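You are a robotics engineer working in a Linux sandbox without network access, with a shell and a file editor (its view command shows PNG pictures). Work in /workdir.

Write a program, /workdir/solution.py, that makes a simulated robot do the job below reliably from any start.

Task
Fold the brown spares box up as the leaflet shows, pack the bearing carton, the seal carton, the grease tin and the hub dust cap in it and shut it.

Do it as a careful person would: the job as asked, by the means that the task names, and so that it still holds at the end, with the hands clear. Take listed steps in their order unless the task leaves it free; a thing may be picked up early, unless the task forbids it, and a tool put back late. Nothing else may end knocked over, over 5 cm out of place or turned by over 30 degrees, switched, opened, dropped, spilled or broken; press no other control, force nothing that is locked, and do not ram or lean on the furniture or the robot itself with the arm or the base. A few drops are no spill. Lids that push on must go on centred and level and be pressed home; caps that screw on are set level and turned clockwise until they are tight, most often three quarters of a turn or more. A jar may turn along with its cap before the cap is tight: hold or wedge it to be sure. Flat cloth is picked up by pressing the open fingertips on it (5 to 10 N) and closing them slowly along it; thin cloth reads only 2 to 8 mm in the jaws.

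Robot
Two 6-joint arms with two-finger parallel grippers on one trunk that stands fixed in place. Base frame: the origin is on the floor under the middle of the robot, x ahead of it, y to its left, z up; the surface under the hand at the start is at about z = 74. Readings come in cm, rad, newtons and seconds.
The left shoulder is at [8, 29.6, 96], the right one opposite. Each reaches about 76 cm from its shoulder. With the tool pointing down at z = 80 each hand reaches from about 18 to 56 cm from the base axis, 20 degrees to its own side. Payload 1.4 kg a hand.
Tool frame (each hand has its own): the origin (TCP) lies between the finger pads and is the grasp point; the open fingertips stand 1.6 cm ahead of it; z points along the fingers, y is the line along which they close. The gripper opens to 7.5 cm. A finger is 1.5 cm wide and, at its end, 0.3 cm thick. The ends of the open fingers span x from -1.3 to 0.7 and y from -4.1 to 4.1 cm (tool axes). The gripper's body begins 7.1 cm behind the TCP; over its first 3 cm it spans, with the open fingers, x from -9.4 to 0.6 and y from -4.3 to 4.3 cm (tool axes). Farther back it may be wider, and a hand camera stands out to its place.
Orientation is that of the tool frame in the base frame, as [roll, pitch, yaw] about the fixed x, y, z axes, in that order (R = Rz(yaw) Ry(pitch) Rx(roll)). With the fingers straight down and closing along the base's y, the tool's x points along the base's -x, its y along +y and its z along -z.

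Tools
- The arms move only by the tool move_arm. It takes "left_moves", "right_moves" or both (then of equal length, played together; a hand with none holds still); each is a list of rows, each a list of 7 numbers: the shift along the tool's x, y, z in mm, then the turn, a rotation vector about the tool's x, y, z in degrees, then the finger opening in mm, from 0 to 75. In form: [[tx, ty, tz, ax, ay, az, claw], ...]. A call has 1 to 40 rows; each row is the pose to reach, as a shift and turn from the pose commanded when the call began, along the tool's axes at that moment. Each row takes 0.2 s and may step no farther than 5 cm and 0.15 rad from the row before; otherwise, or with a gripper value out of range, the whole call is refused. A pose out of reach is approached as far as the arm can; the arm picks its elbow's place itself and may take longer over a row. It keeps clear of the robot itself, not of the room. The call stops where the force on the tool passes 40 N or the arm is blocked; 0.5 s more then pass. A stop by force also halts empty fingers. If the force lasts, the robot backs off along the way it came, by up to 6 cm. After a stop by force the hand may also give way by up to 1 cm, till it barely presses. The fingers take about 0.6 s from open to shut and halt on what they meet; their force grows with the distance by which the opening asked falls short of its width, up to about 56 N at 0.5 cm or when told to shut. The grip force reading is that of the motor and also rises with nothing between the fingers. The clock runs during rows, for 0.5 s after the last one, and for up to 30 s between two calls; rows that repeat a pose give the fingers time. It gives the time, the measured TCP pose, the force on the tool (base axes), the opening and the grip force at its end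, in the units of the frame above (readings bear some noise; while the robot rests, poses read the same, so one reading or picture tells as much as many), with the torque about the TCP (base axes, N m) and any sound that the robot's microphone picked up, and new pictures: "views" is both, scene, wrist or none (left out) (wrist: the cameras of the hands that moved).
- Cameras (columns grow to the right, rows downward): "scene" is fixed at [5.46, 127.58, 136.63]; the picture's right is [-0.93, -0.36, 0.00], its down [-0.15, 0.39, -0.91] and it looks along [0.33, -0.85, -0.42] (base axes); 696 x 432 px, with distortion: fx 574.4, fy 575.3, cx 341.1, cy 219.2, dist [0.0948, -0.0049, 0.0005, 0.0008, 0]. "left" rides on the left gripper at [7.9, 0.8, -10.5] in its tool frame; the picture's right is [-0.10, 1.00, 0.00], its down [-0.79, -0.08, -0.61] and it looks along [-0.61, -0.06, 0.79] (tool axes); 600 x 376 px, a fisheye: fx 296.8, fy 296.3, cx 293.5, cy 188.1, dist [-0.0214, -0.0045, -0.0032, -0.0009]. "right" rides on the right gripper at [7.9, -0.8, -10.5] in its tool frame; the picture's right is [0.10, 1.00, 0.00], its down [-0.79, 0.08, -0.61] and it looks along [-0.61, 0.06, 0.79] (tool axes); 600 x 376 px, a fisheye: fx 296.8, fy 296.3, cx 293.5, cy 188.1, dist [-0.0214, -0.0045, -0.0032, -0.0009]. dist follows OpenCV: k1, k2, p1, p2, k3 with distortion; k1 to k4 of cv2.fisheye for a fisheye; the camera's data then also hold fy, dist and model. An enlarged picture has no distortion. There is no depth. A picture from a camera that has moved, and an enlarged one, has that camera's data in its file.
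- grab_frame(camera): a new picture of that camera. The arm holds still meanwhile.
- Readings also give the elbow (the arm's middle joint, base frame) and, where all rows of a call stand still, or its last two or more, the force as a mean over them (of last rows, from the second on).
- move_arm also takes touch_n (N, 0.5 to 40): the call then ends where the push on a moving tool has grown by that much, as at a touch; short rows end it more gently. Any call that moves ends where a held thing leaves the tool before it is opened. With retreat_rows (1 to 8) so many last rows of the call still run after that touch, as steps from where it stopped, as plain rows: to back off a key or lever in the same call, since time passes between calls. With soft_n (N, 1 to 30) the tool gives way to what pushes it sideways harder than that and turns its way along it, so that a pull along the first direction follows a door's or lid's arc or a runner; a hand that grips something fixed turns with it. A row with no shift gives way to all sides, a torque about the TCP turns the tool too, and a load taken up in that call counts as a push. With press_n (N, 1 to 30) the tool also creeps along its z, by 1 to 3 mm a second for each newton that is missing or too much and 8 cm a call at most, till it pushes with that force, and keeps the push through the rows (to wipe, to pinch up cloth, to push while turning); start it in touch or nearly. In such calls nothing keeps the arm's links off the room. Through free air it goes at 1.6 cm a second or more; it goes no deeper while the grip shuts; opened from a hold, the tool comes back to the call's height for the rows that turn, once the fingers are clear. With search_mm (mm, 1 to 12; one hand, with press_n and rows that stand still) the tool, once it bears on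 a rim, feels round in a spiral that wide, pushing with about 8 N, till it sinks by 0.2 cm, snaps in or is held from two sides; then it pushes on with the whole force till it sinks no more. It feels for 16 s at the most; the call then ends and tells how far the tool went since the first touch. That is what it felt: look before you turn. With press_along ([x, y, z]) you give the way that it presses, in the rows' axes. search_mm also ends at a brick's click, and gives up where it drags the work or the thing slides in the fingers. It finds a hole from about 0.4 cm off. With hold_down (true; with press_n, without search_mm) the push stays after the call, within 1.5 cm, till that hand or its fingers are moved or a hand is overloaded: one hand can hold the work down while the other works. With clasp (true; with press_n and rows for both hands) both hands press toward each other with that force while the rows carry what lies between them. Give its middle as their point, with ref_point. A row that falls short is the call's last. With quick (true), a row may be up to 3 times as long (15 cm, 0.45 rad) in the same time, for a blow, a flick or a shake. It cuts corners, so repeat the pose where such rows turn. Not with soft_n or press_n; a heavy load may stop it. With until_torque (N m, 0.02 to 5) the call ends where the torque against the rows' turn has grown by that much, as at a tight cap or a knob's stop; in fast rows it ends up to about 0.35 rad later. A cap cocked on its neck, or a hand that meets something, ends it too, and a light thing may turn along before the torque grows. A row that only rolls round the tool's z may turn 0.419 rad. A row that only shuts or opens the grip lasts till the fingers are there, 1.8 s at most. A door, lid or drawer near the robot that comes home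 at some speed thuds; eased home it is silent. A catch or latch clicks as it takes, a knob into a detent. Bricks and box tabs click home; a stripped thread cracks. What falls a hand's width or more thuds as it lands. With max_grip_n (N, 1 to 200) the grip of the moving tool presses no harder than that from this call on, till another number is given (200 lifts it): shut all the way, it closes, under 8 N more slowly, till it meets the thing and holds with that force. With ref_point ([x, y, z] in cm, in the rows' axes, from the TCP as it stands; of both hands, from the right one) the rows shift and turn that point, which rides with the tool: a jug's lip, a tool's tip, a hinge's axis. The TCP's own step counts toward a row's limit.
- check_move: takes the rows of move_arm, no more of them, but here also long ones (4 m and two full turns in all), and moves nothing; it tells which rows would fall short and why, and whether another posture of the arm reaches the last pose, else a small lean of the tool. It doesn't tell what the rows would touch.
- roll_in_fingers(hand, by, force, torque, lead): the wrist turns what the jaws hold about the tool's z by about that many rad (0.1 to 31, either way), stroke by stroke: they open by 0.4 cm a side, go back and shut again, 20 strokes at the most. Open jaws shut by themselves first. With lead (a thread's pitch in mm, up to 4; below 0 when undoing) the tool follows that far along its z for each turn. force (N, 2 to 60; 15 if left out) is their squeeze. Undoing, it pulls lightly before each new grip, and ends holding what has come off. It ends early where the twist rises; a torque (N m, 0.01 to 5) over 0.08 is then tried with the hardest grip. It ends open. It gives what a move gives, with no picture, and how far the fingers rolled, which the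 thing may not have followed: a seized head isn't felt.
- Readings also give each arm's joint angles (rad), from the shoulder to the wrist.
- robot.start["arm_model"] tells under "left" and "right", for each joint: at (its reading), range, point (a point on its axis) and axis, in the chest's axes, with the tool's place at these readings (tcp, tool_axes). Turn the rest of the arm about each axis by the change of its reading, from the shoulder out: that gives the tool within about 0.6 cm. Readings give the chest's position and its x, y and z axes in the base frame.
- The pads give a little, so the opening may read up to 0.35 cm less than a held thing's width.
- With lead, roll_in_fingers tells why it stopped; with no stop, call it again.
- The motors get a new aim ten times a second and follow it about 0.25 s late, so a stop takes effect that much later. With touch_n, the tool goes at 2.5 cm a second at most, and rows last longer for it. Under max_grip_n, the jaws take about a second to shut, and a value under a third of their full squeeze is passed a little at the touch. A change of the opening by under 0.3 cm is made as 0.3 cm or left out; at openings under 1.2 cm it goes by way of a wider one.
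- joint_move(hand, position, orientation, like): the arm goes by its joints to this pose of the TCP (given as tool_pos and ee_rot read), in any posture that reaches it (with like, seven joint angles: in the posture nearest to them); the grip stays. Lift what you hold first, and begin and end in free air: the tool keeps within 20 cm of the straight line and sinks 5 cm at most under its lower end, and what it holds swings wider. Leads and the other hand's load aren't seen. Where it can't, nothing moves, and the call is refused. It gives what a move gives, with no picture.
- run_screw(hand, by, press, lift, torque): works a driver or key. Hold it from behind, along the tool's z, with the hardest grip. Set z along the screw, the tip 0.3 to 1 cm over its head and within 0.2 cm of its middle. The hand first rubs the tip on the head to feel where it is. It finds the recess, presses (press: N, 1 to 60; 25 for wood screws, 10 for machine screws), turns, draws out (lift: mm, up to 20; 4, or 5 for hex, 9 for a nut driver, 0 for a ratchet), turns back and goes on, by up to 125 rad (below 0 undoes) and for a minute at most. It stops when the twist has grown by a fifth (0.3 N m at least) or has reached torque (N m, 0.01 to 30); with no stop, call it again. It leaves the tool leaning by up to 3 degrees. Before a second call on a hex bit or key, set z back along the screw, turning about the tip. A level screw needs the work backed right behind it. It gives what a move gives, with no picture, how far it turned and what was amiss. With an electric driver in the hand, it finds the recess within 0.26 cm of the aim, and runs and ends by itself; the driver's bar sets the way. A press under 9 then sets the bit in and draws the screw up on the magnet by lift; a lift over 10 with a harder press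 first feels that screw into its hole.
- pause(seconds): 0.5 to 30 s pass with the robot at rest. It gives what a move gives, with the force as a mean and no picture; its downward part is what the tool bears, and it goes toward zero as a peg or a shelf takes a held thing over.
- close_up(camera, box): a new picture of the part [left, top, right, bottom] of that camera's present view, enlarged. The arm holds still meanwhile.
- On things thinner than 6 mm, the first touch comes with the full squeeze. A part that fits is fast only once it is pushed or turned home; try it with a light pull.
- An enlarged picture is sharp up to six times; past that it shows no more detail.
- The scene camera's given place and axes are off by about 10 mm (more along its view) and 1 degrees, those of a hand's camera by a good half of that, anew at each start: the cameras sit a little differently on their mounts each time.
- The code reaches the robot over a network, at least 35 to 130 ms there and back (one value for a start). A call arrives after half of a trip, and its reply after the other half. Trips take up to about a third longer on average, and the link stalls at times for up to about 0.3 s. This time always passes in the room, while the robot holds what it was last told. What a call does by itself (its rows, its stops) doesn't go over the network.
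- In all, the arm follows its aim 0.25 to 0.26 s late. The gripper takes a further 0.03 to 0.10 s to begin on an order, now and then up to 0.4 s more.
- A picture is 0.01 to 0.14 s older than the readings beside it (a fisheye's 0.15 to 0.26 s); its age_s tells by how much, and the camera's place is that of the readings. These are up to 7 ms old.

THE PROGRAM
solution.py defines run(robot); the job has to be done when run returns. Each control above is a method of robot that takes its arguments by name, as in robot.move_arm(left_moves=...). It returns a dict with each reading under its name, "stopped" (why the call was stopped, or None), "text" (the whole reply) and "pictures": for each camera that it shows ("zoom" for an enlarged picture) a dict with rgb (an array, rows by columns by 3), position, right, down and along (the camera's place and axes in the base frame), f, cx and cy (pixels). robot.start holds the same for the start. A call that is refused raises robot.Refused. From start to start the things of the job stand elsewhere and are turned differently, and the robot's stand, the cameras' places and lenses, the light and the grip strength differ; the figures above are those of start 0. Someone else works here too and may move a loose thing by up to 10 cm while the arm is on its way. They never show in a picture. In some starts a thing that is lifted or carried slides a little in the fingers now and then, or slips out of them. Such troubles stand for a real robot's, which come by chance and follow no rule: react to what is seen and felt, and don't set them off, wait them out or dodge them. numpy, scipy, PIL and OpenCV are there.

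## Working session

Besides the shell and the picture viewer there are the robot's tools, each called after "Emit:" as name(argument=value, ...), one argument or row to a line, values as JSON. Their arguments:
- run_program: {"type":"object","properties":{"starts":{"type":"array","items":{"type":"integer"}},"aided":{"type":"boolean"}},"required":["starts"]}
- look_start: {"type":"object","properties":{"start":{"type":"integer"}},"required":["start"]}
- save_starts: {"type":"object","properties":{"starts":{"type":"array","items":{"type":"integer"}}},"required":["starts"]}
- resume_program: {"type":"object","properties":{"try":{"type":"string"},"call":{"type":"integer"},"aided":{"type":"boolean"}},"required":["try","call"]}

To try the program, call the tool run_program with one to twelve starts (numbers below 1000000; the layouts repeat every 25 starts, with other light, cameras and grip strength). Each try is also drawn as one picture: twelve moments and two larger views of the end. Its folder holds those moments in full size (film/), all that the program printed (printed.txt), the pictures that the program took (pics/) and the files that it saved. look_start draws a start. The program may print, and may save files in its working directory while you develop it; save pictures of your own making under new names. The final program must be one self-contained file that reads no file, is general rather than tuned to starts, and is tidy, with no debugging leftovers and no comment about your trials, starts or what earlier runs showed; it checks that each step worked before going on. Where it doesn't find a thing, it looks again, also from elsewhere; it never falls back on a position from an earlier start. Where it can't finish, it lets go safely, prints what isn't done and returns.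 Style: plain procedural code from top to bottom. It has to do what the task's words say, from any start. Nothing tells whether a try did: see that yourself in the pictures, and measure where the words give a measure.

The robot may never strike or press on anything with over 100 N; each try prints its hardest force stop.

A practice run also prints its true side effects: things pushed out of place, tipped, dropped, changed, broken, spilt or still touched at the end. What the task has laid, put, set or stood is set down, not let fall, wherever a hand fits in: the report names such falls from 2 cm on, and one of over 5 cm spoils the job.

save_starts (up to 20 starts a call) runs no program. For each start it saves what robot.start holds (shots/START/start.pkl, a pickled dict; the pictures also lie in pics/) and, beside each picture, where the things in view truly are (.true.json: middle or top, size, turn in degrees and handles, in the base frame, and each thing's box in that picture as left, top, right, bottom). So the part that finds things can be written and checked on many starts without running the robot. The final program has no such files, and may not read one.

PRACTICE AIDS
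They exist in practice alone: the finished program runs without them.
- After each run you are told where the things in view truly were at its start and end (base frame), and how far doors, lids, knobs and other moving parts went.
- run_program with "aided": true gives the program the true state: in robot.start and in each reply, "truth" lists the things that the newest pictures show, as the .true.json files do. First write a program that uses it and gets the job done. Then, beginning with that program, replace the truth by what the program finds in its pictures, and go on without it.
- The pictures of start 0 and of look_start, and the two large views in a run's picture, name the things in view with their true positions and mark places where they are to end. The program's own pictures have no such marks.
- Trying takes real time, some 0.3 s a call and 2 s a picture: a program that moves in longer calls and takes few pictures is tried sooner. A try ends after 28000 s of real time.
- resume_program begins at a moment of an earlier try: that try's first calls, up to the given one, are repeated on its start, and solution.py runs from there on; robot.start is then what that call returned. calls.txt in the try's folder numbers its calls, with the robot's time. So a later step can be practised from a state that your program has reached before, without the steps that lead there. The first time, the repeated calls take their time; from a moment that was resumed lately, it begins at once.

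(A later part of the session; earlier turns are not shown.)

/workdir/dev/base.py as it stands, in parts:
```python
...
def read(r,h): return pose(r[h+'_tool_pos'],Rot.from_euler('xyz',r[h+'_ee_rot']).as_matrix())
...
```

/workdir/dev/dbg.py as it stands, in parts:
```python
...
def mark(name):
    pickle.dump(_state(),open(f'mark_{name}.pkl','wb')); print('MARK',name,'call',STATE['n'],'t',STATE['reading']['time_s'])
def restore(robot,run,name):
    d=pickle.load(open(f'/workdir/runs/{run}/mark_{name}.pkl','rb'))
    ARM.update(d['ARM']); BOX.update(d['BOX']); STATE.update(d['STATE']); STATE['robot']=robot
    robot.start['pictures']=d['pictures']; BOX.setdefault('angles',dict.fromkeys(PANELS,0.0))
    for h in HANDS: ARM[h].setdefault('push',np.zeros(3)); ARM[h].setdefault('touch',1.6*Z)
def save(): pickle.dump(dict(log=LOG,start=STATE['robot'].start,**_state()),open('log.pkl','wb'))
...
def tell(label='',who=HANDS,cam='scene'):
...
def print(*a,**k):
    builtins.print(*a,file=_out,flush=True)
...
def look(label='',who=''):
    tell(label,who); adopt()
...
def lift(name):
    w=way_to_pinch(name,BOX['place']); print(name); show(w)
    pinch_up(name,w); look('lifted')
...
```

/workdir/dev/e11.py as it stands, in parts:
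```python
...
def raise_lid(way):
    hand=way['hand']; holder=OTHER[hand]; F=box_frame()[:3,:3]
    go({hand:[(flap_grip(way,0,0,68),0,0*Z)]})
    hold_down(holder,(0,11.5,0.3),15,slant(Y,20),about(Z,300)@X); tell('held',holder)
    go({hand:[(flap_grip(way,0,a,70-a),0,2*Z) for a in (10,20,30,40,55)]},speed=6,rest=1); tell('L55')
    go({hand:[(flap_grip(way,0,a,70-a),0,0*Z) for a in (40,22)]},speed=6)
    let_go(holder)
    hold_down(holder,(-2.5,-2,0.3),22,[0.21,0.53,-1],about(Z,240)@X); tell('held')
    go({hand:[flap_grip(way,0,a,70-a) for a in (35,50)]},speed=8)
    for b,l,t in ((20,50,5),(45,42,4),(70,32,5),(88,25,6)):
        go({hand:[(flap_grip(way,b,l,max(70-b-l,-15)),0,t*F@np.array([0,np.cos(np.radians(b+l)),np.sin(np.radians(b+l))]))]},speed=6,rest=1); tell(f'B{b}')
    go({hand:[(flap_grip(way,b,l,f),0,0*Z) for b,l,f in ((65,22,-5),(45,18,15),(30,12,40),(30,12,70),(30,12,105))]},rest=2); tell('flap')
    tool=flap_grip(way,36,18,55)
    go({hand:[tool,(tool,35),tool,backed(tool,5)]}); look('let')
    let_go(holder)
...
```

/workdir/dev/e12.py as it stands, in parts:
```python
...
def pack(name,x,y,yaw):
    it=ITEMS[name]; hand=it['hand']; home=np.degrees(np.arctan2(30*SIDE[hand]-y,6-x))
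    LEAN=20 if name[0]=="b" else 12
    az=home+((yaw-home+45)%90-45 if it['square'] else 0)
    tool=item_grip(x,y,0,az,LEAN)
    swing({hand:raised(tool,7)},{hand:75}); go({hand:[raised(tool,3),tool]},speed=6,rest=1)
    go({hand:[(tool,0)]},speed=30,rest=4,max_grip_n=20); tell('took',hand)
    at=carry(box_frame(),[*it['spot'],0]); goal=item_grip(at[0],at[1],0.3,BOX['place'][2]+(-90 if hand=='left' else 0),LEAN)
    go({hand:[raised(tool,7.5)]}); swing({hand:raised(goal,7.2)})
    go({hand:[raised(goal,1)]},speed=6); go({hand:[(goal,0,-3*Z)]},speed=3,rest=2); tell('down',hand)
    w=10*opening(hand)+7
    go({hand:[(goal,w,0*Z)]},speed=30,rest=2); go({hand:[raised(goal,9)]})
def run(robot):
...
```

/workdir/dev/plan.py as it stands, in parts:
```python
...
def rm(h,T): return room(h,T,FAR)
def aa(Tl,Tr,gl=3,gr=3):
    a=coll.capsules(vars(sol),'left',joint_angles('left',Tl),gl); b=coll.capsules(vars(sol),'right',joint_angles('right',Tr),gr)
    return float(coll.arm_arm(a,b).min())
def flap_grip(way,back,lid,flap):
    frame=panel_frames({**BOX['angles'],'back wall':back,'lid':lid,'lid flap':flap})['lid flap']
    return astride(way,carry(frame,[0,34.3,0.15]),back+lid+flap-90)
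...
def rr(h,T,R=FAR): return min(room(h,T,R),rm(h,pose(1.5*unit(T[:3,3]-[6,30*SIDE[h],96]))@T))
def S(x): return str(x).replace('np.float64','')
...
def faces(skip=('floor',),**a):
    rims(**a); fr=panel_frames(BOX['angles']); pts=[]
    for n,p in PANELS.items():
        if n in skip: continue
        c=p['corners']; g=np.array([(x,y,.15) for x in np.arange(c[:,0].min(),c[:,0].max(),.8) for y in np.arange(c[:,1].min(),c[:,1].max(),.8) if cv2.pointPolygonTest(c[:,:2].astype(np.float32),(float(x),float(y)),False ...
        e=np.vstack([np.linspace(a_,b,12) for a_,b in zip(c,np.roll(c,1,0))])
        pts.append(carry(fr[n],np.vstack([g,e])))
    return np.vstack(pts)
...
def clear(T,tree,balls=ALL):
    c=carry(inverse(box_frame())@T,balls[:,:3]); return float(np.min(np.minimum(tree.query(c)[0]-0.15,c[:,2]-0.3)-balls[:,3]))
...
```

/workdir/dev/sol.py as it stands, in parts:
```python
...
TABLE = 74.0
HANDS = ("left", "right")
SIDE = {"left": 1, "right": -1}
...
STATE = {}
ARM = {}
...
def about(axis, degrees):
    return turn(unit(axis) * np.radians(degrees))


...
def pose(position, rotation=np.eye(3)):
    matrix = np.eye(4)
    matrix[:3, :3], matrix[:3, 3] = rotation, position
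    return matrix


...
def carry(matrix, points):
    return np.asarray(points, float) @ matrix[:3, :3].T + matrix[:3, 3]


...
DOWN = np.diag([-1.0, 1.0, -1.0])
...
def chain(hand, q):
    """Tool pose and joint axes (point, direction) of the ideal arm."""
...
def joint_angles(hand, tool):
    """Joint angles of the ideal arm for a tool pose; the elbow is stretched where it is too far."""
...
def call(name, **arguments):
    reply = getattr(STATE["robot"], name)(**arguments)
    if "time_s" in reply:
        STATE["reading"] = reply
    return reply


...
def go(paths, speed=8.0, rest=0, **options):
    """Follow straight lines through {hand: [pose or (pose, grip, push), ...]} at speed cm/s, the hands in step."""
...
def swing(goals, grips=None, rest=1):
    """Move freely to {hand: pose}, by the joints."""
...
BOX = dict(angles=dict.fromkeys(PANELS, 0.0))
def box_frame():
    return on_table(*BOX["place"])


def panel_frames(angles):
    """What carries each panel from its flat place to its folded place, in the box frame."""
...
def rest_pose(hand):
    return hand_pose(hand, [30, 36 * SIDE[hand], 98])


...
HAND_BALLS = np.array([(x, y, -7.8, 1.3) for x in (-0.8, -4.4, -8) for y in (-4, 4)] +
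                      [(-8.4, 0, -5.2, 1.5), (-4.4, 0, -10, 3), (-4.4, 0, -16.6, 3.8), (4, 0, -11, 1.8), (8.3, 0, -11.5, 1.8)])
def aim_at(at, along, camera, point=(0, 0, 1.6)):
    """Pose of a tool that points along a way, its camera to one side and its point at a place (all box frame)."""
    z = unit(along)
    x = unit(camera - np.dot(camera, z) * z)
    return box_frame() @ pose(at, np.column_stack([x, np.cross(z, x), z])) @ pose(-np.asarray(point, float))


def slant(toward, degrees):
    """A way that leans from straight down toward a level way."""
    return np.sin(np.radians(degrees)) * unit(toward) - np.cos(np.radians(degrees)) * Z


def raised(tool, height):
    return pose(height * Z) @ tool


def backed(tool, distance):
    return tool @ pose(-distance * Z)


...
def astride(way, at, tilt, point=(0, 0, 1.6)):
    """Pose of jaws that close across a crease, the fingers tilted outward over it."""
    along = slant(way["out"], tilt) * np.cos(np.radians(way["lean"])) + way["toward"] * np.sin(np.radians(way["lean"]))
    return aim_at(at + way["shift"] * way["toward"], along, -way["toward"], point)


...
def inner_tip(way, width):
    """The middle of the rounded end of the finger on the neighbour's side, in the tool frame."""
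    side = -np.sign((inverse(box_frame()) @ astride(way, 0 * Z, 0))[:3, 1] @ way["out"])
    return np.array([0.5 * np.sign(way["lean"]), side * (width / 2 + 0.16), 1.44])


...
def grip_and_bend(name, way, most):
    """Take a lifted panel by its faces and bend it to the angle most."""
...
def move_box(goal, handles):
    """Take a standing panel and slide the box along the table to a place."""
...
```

Emit:
resume_program(
  try="051_start8",
  call=388,
  aided=true,
)

```text
start 8: the program ran to its end; ended at 817 s after 48 calls; force stops 0; side effects: kit box roll is still touched; picture: runs/052_start8/film.png
truly, at the start (base frame, cm): brown spares box middle [44.7, 5.0, 74.1], turned 176.0 degrees; bearing carton middle [57.9, 33.8, 75.0], turned -130.0 degrees; brown spares box inside top [44.7, 4.8, 74.3], turned 176.0 degrees; seal carton middle [35.3, 32.0, 74.9], turned -110.0 degrees; grease tin middle [41.4, -41.4, 75.1], turned 3.0 degrees; hub dust cap middle [50.4, -45.9, 75.1], turned -155.0 degrees; brown spares box right back ear middle [32.5, -5.9, 74.1], turned to 0.0 degrees (shut 90.0, open 0.0); brown spares box right lid wing middle [32.7, -17.7, 74.1], turned to 0.0 degrees (shut 90.0, open 0.0); brown spares box back wall middle [43.8, -6.8, 74.1], turned to -0.0 degrees (shut 90.0, open 0.0); brown spares box lid middle [43.0, -18.1, 74.1], turned to 0.0 degrees (shut 90.0, open 0.0); brown spares box right side middle [33.4, 5.8, 74.1], turned to 0.0 degrees (shut 90.0, open 0.0); brown spares box lid flap middle [42.2, -28.9, 74.1], turned to 0.0 degrees (shut 90.0, open 0.0); brown spares box left lid wing middle [53.2, -19.2, 74.1], turned to 0.0 degrees (shut 90.0, open 0.0); brown spares box left back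 ear middle [55.1, -7.6, 74.1], turned to 0.0 degrees (shut 90.0, open 0.0); brown spares box right front ear middle [34.3, 17.5, 74.1], turned to -0.0 degrees (shut 90.0, open 0.0); brown spares box left side middle [56.0, 4.1, 74.1], turned to 0.0 degrees (shut 90.0, open 0.0)
truly, at the end (base frame, cm): brown spares box middle [24.7, 27.9, 74.1], turned -152.0 degrees; bearing carton middle [25.8, 32.4, 75.3], turned -152.0 degrees; seal carton middle [19.5, 29.1, 75.2], turned -153.0 degrees; grease tin middle [41.0, -3.4, 75.1], turned 39.0 degrees; hub dust cap middle [35.4, -8.0, 75.1], turned -119.0 degrees; brown spares box wall top middle [20.6, 35.6, 79.5], turned to 84.8 degrees (shut 90.0, open 0.0); brown spares box left side middle [32.4, 31.9, 76.8], turned to 89.1 degrees (shut 90.0, open 0.0); brown spares box front wall middle [20.4, 36.0, 76.8], turned to 90.3 degrees (shut 90.0, open 0.0); brown spares box left back ear middle [34.2, 22.3, 76.8], turned to 79.5 degrees (shut 90.0, open 0.0); brown spares box right side middle [17.0, 23.8, 76.8], turned to 89.1 degrees (shut 90.0, open 0.0); brown spares box right back ear middle [24.0, 16.9, 76.8], turned to 79.5 degrees (shut 90.0, open 0.0); brown spares box back wall middle [30.2, 17.4, 74.6], turned to 8.7 degrees (shut 90.0, open 0.0); brown spares box left lid wing middle [41.8, 13.2, 81.5], turned to 88.6 degrees (shut 90.0, open 0.0); brown spares box lid middle [34.9, 8.7, 79.6], turned to 23.4 degrees (shut 90.0, open 0.0); brown spares box right lid wing middle [27.3, 5.5, 81.5], turned to 90.3 degrees (shut 90.0, open 0.0); brown spares box lid flap middle [38.4, 2.0, 86.3], turned to 51.4 degrees (shut 90.0, open 0.0)
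truly, parts that move: brown spares box right back ear turns from 90 (shut) to 0 (open) degrees: 0 at the start, 0 to 88.7 on the way, 79.5 at the end; brown spares box right lid wing turns from 90 (shut) to 0 (open) degrees: 0 at the start, 0 to 90.4 on the way, 90.3 at the end; brown spares box back wall turns from 90 (shut) to 0 (open) degrees: -0 at the start, -0.9 to 78.5 on the way, 8.7 at the end; brown spares box lid turns from 90 (shut) to 0 (open) degrees: 0 at the start, -0.2 to 59.8 on the way, 23.4 at the end; brown spares box right side turns from 90 (shut) to 0 (open) degrees: 0 at the start, 0 to 89.1 on the way, 89.1 at the end; brown spares box lid flap turns from 90 (shut) to 0 (open) degrees: 0 at the start, -16.1 to 100.8 on the way, 51.4 at the end; brown spares box left lid wing turns from 90 (shut) to 0 (open) degrees: 0 at the start, 0 to 89.3 on the way, 88.6 at the end; brown spares box left back ear turns from 90 (shut) to 0 (open) degrees: 0 at the start, 0 to 88.7 on the way, 79.5 at the end
```

```bash
cd /workdir; W=260 dev/o; dev/z 1 900 0 999 right
```

```text
/workdir/runs/052_start8
[392] took: box 36.6,-1.1,-162 flap=52 Rw=90 lid=24 Lw=89 RBe=80 L=89 F=90 B=23 top=81 LBe=80 | l tip(-31.31 -26.34 0.71) rot(0 1 -0) F(-0 1 -3) o5.37 g20
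[397] down: box 36.6,-1.1,-162 F=90 top=81 L=89 R=89 LBe=80 RBe=80 B=23 flap=52 Rw=90 Lw=89 lid=24 | l tip(-3.14 -4.09 0.88) rot(-1 -0 0) F(-1 1 -8) o5.37 g20
[403] took: box 36.6,-1.1,-162 flap=52 Rw=90 F=90 top=81 lid=24 L=89 Lw=89 RBe=80 B=23 R=89 LBe=80 | l tip(-9.09 -31.97 0.27) rot(-0 0 0) F(-0 -0 -4) o5.54 g19
[408] down: box 36.6,-1.1,-162 F=90 R=89 top=81 L=89 RBe=80 B=23 LBe=80 flap=52 Rw=90 lid=24 Lw=89 | l tip(3.85 -4.13 0.59) rot(-0 -1 -0) F(0 1 -6) o5.54 g18
[415] took: box 36.4,-1.2,-162 flap=52 lid=24 Rw=90 Lw=89 B=23 RBe=80 LBe=80 top=81 F=90 R=89 L=89 | r tip(8.22 39.80 0.34) rot(-0 -0 -0) F(-0 0 -4) o4.95 g19
[420] down: box 27.4,23.1,-150 lid=31 Rw=90 flap=52 Lw=89 B=13 RBe=80 top=82 LBe=80 F=90 L=89 R=89 | r tip(-3.11 3.53 0.29) rot(2 -1 0) F(-0 -1 -6) o4.95 g19
[426] took: box 27.4,23.1,-150 top=82 F=90 L=89 R=89 LBe=80 RBe=80 B=11 Lw=89 lid=22 Rw=90 flap=51 | r tip(0.72 46.99 0.51) rot(-0 0 -0) F(-1 0 -5) o4.9 g18
[431] down: box 24.8,27.5,-152 flap=76 Rw=90 lid=21 Lw=89 top=84 L=89 F=90 RBe=80 LBe=80 R=89 | r tip(3.37 6.24 0.52) rot(5 -0 -2) F(0 -4 -8) o4.88 g18
[436] rest: box 24.7,27.9,-152 top=85 LFe=90 L=89 inn=94 F=90 LBe=80 R=89 RBe=80 B=9 Lw=89 |
MARK a call 436 t 816.8
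1 (564, 900, 3)
```

```bash
cd /workdir
cat > /tmp/p1.py <<'E'
import sys; sys.path.insert(0,"/workdir/dev")
from plan import *
from multiprocessing import Pool
def item_grip(x,y,z,azimuth,lean):
    return pose([x,y,TABLE+z+0.9],about(Z,azimuth+180)@about(Y,-lean)@DOWN)@pose(-1.1*Z)
BOX['place']=np.array([0,0,0.]); tree=cKDTree(faces(B=27,L=25,f=52))
P1=[(0,0,68),(0,30,45),(0,55,15)]; P2=[(45,45,-10),(88,25,-15),(30,12,30),(32,14,100)]
def ev(p):
    BOX['place']=np.array(p); ms=[]; cs=[]
    for h,az,spots in (('left',-90,((-3.5,-3.8),(3.5,-3.8))),('right',0,((-3.5,3.4),(3.5,3.4)))):
        for s in spots:
            at=carry(box_frame(),[*s,0]); G=item_grip(at[0],at[1],.3,p[2]+az,12); ms.append(min(rr(h,G),rr(h,raised(G,8))))
            c=9
            for park in ((28,52),(39,50)):
                A=item_grip(park[0],park[1]*SIDE[h],7.2,np.degrees(np.arctan2(SIDE[h]*(30-park[1]),6-park[0])),12)
                qa,qb=joint_angles(h,A),joint_angles(h,raised(G,7.2))
                for t in np.linspace(0,1,14):
                    T=chain(h,qa+t*(qb-qa))[0]; c=min(c,clear(T,tree,HAND_BALLS),rm(h,T))
            cs.append(c)
    l=max(min(rr('right',flap_grip(dict(out=Y,toward=-X,lean=lean,shift=0),*q)) for q in P1+P2) for lean in (38,))
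    H=aim_at(np.array([-2.5,-2,.3]),[0.21,0.53,-1],about(Z,240)@X); H2=aim_at(np.array([0,11.5,.3]),slant(Y,20),about(Z,300)@X)
    d=min(aa(H,flap_grip(dict(out=Y,toward=-X,lean=38,shift=0),*q),0,0) for q in P2)
    return round(min(ms+cs),1),p,np.round(ms,0).tolist(),np.round(cs,1).tolist(),'lid',round(l,1),round(rr('left',H),1),round(rr('left',H2),1),round(d,1)
r=Pool(2).map(ev,list(product((33,35,37,39),(-3,0,3,6),(205,215,225,235))))
for x in sorted(r,reverse=True)[:16]: print(S(x))
E
python3 /tmp/p1.py
```

```text
(-1.0, (39, 3, 235), [10.0, 6.0, 2.0, 14.0], [2.1, 2.1, -1.0, -0.6], 'lid', (-6.5), (13.2), (11.6), 1.8)
(-1.1, (35, -3, 235), [6.0, 2.0, 14.0, 10.0], [2.1, 2.1, -1.1, -0.8], 'lid', (-6.5), (9.2), (9.2), 1.2)
(-1.2, (39, 0, 235), [10.0, 6.0, 10.0, 14.0], [2.1, 2.1, -1.2, -1.2], 'lid', (-6.5), (13.2), (5.6), 1.6)
(-1.2, (39, -3, 235), [10.0, 6.0, 13.0, 14.0], [2.1, 2.1, -0.8, -1.2], 'lid', (-6.5), (13.2), (-6.5), 1.4)
(-1.4, (37, -3, 235), [8.0, 4.0, 14.0, 12.0], [2.1, 2.1, -1.1, -1.4], 'lid', (-6.5), (11.2), (3.7), 1.3)
(-1.4, (33, -3, 235), [4.0, -0.0, 12.0, 8.0], [2.1, 1.2, -1.4, -0.7], 'lid', (-6.5), (7.2), (11.5), 1.1)
(-1.5, (39, -3, 225), [12.0, 7.0, 14.0, 12.0], [2.1, 2.1, -1.5, -0.7], 'lid', (-6.5), (15.0), (-6.5), 2.1)
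(-1.6, (37, 3, 235), [8.0, 4.0, 8.0, 12.0], [2.1, 2.1, -1.5, -1.6], 'lid', (-6.5), (11.2), (15.5), 1.7)
(-1.7, (37, 0, 235), [8.0, 4.0, 13.0, 12.0], [2.1, 2.1, -1.7, -1.3], 'lid', (-6.5), (11.2), (10.8), 1.4)
(-1.8, (37, -3, 225), [10.0, 5.0, 15.0, 10.0], [2.1, 2.1, -1.8, -1.2], 'lid', (-2.8), (13.0), (1.1), 2.0)
(-2.1, (35, 3, 235), [6.0, 2.0, 12.0, 10.0], [2.1, 2.1, -2.1, -1.3], 'lid', (-6.5), (9.2), (13.5), 1.5)
(-2.2, (37, 3, 225), [10.0, 5.0, 10.0, 10.0], [2.1, 2.1, -2.2, -1.2], 'lid', (4.2), (13.0), (14.7), 2.5)
(-2.2, (35, -3, 225), [8.0, 3.0, 13.0, 8.0], [2.1, 2.1, -2.2, -1.4], 'lid', (7.8), (11.0), (7.5), 1.8)
(-2.3, (39, 3, 225), [12.0, 7.0, 5.0, 12.0], [2.1, 2.1, -2.3, -0.8], 'lid', (-6.5), (15.0), (10.6), 2.7)
(-2.3, (35, 6, 235), [6.0, 2.0, 6.0, 10.0], [2.1, 2.1, -2.3, -1.2], 'lid', (-6.5), (9.2), (13.5), 1.8)
(-2.4, (39, -3, 215), [14.0, 8.0, 14.0, 10.0], [2.1, 2.1, -2.4, -2.4], 'lid', (14.0), (16.1), (-6.5), 3.0)
```

```bash
cd /workdir; cat > /tmp/p1.py <<'E'
import sys; sys.path.insert(0,"/workdir/dev")
from plan import *
from multiprocessing import Pool
def item_grip(x,y,z,azimuth,lean):
    return pose([x,y,TABLE+z+0.9],about(Z,azimuth+180)@about(Y,-lean)@DOWN)@pose(-1.1*Z)
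BOX['place']=np.array([0,0,0.]); tree=cKDTree(faces(B=27,L=25,f=52))
P1=[(0,0,68),(0,30,45),(0,55,15)]; P2=[(45,45,-10),(88,25,-15),(30,12,30),(32,14,100)]
def leg(h,A,B):
    qa,qb=joint_angles(h,A),joint_angles(h,B); c=9
    for t in np.linspace(0,1,8):
        T=chain(h,qa+t*(qb-qa))[0]; c=min(c,clear(T,tree,HAND_BALLS),rm(h,T)+1)
        if c<0: break
    return c
def ev(p):
    BOX['place']=np.array(p); ms=[]; cs=[]
    for h,az,spots in (('left',-90,((-3.5,-3.8),(3.5,-3.8))),('right',0,((-3.5,3.4),(3.5,3.4)))):
        for s in spots:
            at=carry(box_frame(),[*s,0]); G=item_grip(at[0],at[1],.3,p[2]+az,12); ms.append(min(rr(h,G),rr(h,raised(G,8))))
    A=item_grip(28,-52,7.2,135,12); c=(-9,)
    for x,y,roll in product((24,27,30),(-22,-14),(0,-40,40)):
        V=item_grip(x,y,7.5,np.degrees(np.arctan2(-30-y,6-x))+roll,0); c=max(c,(round(min(leg('right',A,V),leg('right',V,raised(G,7.2))),1),x,y,roll))
    l=min(rr('right',flap_grip(dict(out=Y,toward=-X,lean=38,shift=0),*q)) for q in P1+P2)
    H=aim_at(np.array([-2.5,-2,.3]),[0.21,0.53,-1],about(Z,240)@X); H2=aim_at(np.array([0,11.5,.3]),slant(Y,20),about(Z,300)@X)
    d=min(aa(H,flap_grip(dict(out=Y,toward=-X,lean=38,shift=0),*q),0,0) for q in P2)
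    def bestw(h,poses): return max((round(min(rr(h,astride(dict(out=Y,toward=t*X,lean=le,shift=0),np.array([0,y,z]),ti)) for y,z,ti in poses),1),t,le) for t in (1,-1) for le in (-15,0,15,30))
    fr=bestw('left',[(-9.6,4,55),(-12,6,55),(-6.5,14.5,0),(-7,9,48),(-7,5.8,0)]); bk=bestw('right',[(20,6.6,-72),(12,9,-60),(7,6,-55)])
    return round(min(ms+[3*c[0],l,rr('left',H),rr('left',H2),2*d-6,fr[0],bk[0]]),1),p,np.round(ms,0).tolist(),c,'lid',round(l,1),round(rr('left',H),1),round(rr('left',H2),1),round(d,1),fr,bk
r=Pool(2).map(ev,list(product((35,37,39,41),(-2,2,6,10),(190,200,210,220))))
for x in sorted(r,reverse=True)[:14]: print(S(x))
E
time python3 /tmp/p1.py
```

```text
((4.1), (39, 2, 200), [16.0, 11.0, 12.0, 7.0], (2.3, 24, -22, 40), 'lid', (13.1), (16.5), (8.5), 5.3, ((4.1), -1, 0), ((4.8), -1, 30))
(3.6, (37, 6, 200), [16.0, 9.0, 9.0, 5.0], (1.2, 24, -22, 40), 'lid', (11.2), (14.5), (13.7), 4.8, ((3.8), -1, -15), ((5.8), -1, 30))
((2.9), (39, 6, 200), [17.0, 11.0, 3.0, 7.0], (2.1, 24, -22, 40), 'lid', (12.7), (16.5), (15.4), 4.8, ((4.1), -1, 0), ((5.8), -1, 30))
(2.4, (39, 2, 210), [15.0, 9.0, 10.0, 9.0], ((3.1), 27, -22, 40), 'lid', (14.0), (16.4), (8.1), 4.2, ((3.6), -1, -15), ((4.6), -1, 30))
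((2.2), (41, 2, 200), [15.0, 13.0, 7.0, 9.0], ((3.1), 24, -22, 40), 'lid', (14.5), (18.5), (2.2), 5.3, ((6.1), -1, 0), ((4.9), -1, 30))
((1.6), (37, 6, 210), [13.0, 7.0, 6.0, 7.0], ((3.1), 24, -22, 40), 'lid', (12.8), (14.4), (14.1), 4.6, ((1.6), -1, -15), ((4.6), -1, 30))
((1.6), (37, 2, 210), [13.0, 7.0, 13.0, 7.0], ((3.1), 24, -22, 40), 'lid', (12.8), (14.4), (12.6), 4.0, ((1.6), -1, -15), ((4.6), -1, 30))
((1.5), (41, 2, 210), [16.0, 11.0, 5.0, 11.0], ((3.1), 30, -22, 40), 'lid', (15.4), (18.4), (1.5), 4.3, ((3.1), -1, 0), ((4.6), -1, 30))
(1.2, (37, 2, 200), [16.0, 9.0, 12.0, 5.0], (0.4, 24, -22, 40), 'lid', (11.2), (14.5), (12.7), 5.2, ((3.1), -1, -15), ((6.2), -1, 15))
(1.0, (37, -2, 210), [13.0, 7.0, 13.0, 7.0], (2.4, 24, -22, 40), 'lid', (12.8), (14.4), (3.1), 3.5, ((1.6), -1, -15), ((5.1), -1, 30))
(0.6, (41, 2, 190), [13.0, 14.0, 10.0, 8.0], (0.2, 24, -22, 40), 'lid', (11.1), (15.1), (3.8), 4.4, ((6.9), -1, 15), ((6.5), -1, 30))
(-0.0, (39, 6, 190), [16.0, 12.0, 6.0, 6.0], (-0.0, 24, -14, 0), 'lid', (9.4), (13.3), (15.5), 3.9, ((7.6), -1, 0), ((8.3), -1, 30))
(-0.0, (37, 6, 190), [17.0, 10.0, 11.0, 4.0], (-0.0, 24, -22, -40), 'lid', (7.5), (13.9), (13.5), 4.0, ((5.6), -1, 0), ((6.6), -1, 0))
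(-0.0, (37, -2, 200), [16.0, 9.0, 12.0, 5.0], (-0.0, 27, -22, -40), 'lid', (11.2), (14.5), (3.1), 4.7, ((2.1), -1, 0), ((4.5), -1, 30))
real	0m4.103s
user	0m7.756s
sys	0m0.075s
```

```bash
cd /workdir; python3 - <<'E'
a=open('dev/e11.py').read(); a=a[:a.index('def run')].replace("(30,12,40),(30,12,70),(30,12,105)","(33,14,40),(33,14,70),(33,14,105)")
b=open('dev/e12.py').read(); b=b[:b.index('def run')].replace("go({hand:[raised(tool,7.5)]}); swing","go({hand:[raised(tool,7.5)]})\n    if hand=='right': swing({hand:item_grip(25,-22,7.5,197,0)},rest=0)\n    swing").replace("go({hand:[raised(goal,9)]})","go({hand:[raised(goal,8)]})\n    if hand=='right': swing({hand:item_grip(25,-22,7.5,197,0)},rest=0)")
open('dev/f1.py','w').write(a+b)
E
cat > dev/f2.py <<'E'
def shut_lid():
    F=box_frame()[:3,:3]; fwd=-F[:,1]
    wb=dict(out=Y,toward=-X,lean=25,shift=0); wf=dict(out=Y,toward=-X,lean=0,shift=0)
    def behind(y,z,tilt,width=0,push=0): return astride(wb,np.array([0,y,z]),tilt,inner_tip(wb,width)),10*width,push*fwd
    def fork(e,f,push=0,a=1.5,b=3.0,up=0):
        fr=panel_frames({**BOX['angles'],'back wall':90,'lid':90-e,'lid flap':f})
        U,L=carry(fr['lid'],[0,31.75-a,-0.16]),carry(fr['lid flap'],[0,31.75+b,-0.16]); v=U-L; w=np.linalg.norm(v)-0.32
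        return raised(astride(wf,L,np.degrees(np.arctan2(v[2],v[1])),inner_tip(wf,w)),up),10*w,push*F@fr['lid flap'][:3,2]
    stop=astride(wf,np.array([0,-9.45,4]),55)
    ARM['left']['touch']=ARM['right']['touch']=1.6*Z
    swing({'left':raised(backed(stop,4),5),'right':behind(33,12,-70)[0]},{'left':0,'right':0})
    go({'left':[backed(stop,3),stop],'right':[behind(28,7.5,-72),behind(19,7.5,-72)]})
    for y,z,t,p,s in ((14,8.5,-65,2,0),(9.5,8.7,-60,3,1.5),(6,8.7,-55,3,1.5),(4.1,8.7,-50,2,0)):
        go({'left':[(stop,0,-s*fwd)],'right':[behind(y,z,t,0,p)]},speed=6,rest=1); tell(f'y{y}')
    go({'right':[behind(4.1,8.7,-42.5,7.0,1)]},speed=4,rest=1); tell('fork')
    mark('b')
    go({'left':[(backed(stop,6),40,0*Z),(raised(backed(stop,6),10),40),fork(32,50,up=3)]}); tell('above')
    for e,f,p in ((27,52,0),(25,78,2.5),(21,100,5),(19,110,6),(12,108,5)):
        go({'left':[fork(e,f,p)],'right':[behind(4.1,8.7,-42.5,7.0,0.7*p)]},speed=4,rest=1); tell(f'e{e} f{f}')
    mark('c')
    def top(z,tilt,w,down): return astride(wf,np.array([0,-6.5,z]),tilt,inner_tip(wf,w)*[1,-1,1]),10*w,-down*Z
    go({'left':[top(8.9,20,3.6,1)],'right':[behind(4.1,8.7,-42.5,7.0,0)]},speed=4,rest=1); tell('turned')
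    go({'left':[top(7,0,3.6,3),top(5.8,0,3.6,8)]},speed=4,rest=3); tell('pressed')
    mark('d')
    go({'left':[top(6,0,3.6,0),top(14,0,3.6,0)],'right':[behind(6,11,-42.5,7),behind(12,17,-42.5,7)]}); look('free')
    call('pause',seconds=10); look('later')
E
cat dev/f1.py dev/f2.py > dev/e13.py; cat >> dev/e13.py <<'E'
def run(robot):
    restore(robot,'048_start8','w'); STATE['strict']=False
    try:
        move_box(np.array([39,2.5,202]),['right side','left side']); look('B')
        lift('lid flap')
        w=dict(hand='right',out=Y,toward=-X,lean=38,shift=0)
        grip_and_bend('lid flap',w,68)
        raise_lid(w)
        swing({h:rest_pose(h) for h in HANDS}); look('rest')
        for name,x,y,yaw in (('bearing carton',57.9,33.8,-130),('seal carton',35.3,32,-110),('grease tin',41.4,-41.4,0),('hub dust cap',50.4,-45.9,0)):
            if name=='grease tin': swing({'left':rest_pose('left')})
            pack(name,x+0.8,y-0.1,yaw)
        swing({h:rest_pose(h) for h in HANDS}); look('rest')
        mark('a')
        shut_lid()
    except Failed as e: print('FAILED',e)
    finally: save()
E
dev/dry dev/e13.py
```

```text
move {'hand': 'left', 'out': array([-1.,  0.,  0.]), 'toward': array([ 0.,  1., -0.]), 'lean': 0, 'shift': -4, 'margin': 5.6} (array([-8.5751318 ,  0.        ,  3.44915061]), 1.2999999999999972)
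lid flap
  way right [-1, 0, 0] 10 -2 4.8
  ! shut_lid:1032 run:1062 {'slack': (-0.47, 'r J4 row15/17')}
  ! shut_lid:1033 run:1062 {'slack': (-0.43, 'r J4 row0/11')}
dry end t 837
```

```bash
cd /workdir; ls; ls dev src; wc -l src/*.py dev/*.py
```

```text
__pycache__
dev
pics
runs
shots
solution.py
src
start0
dev:
__pycache__
base.py
build.sh
c_act_old.txt
calib0.py
calib1.py
cam.py
coll.py
dbg.py
dry
e1.py
e10.py
e11.py
e12.py
e13.py
e2.py
e3.py
e4.py
e5.py
e6.py
e7.py
e8.py
e9.py
f1.py
f2.py
kin.py
o
plan.py
sol.py
t1.py
t2.py
t3.py
t4.py
t5.py
t6.py
t7.py
t8.py
vk.py
z
zc

src:
a_arm.py
b_see.py
c_act.py
   291 src/a_arm.py
   328 src/b_see.py
   252 src/c_act.py
   114 dev/base.py
    61 dev/calib0.py
    39 dev/calib1.py
    33 dev/cam.py
    23 dev/coll.py
   113 dev/dbg.py
    29 dev/e1.py
    20 dev/e10.py
    30 dev/e11.py
    27 dev/e12.py
    80 dev/e13.py
    18 dev/e2.py
    36 dev/e3.py
    30 dev/e4.py
    37 dev/e5.py
    32 dev/e6.py
    10 dev/e7.py
    56 dev/e8.py
    18 dev/e9.py
    37 dev/f1.py
    26 dev/f2.py
    15 dev/kin.py
    35 dev/plan.py
   871 dev/sol.py
    17 dev/t1.py
    22 dev/t2.py
    26 dev/t3.py
    13 dev/t4.py
    26 dev/t5.py
    33 dev/t6.py
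    15 dev/t7.py
    29 dev/t8.py
    21 dev/vk.py
  2863 total
```

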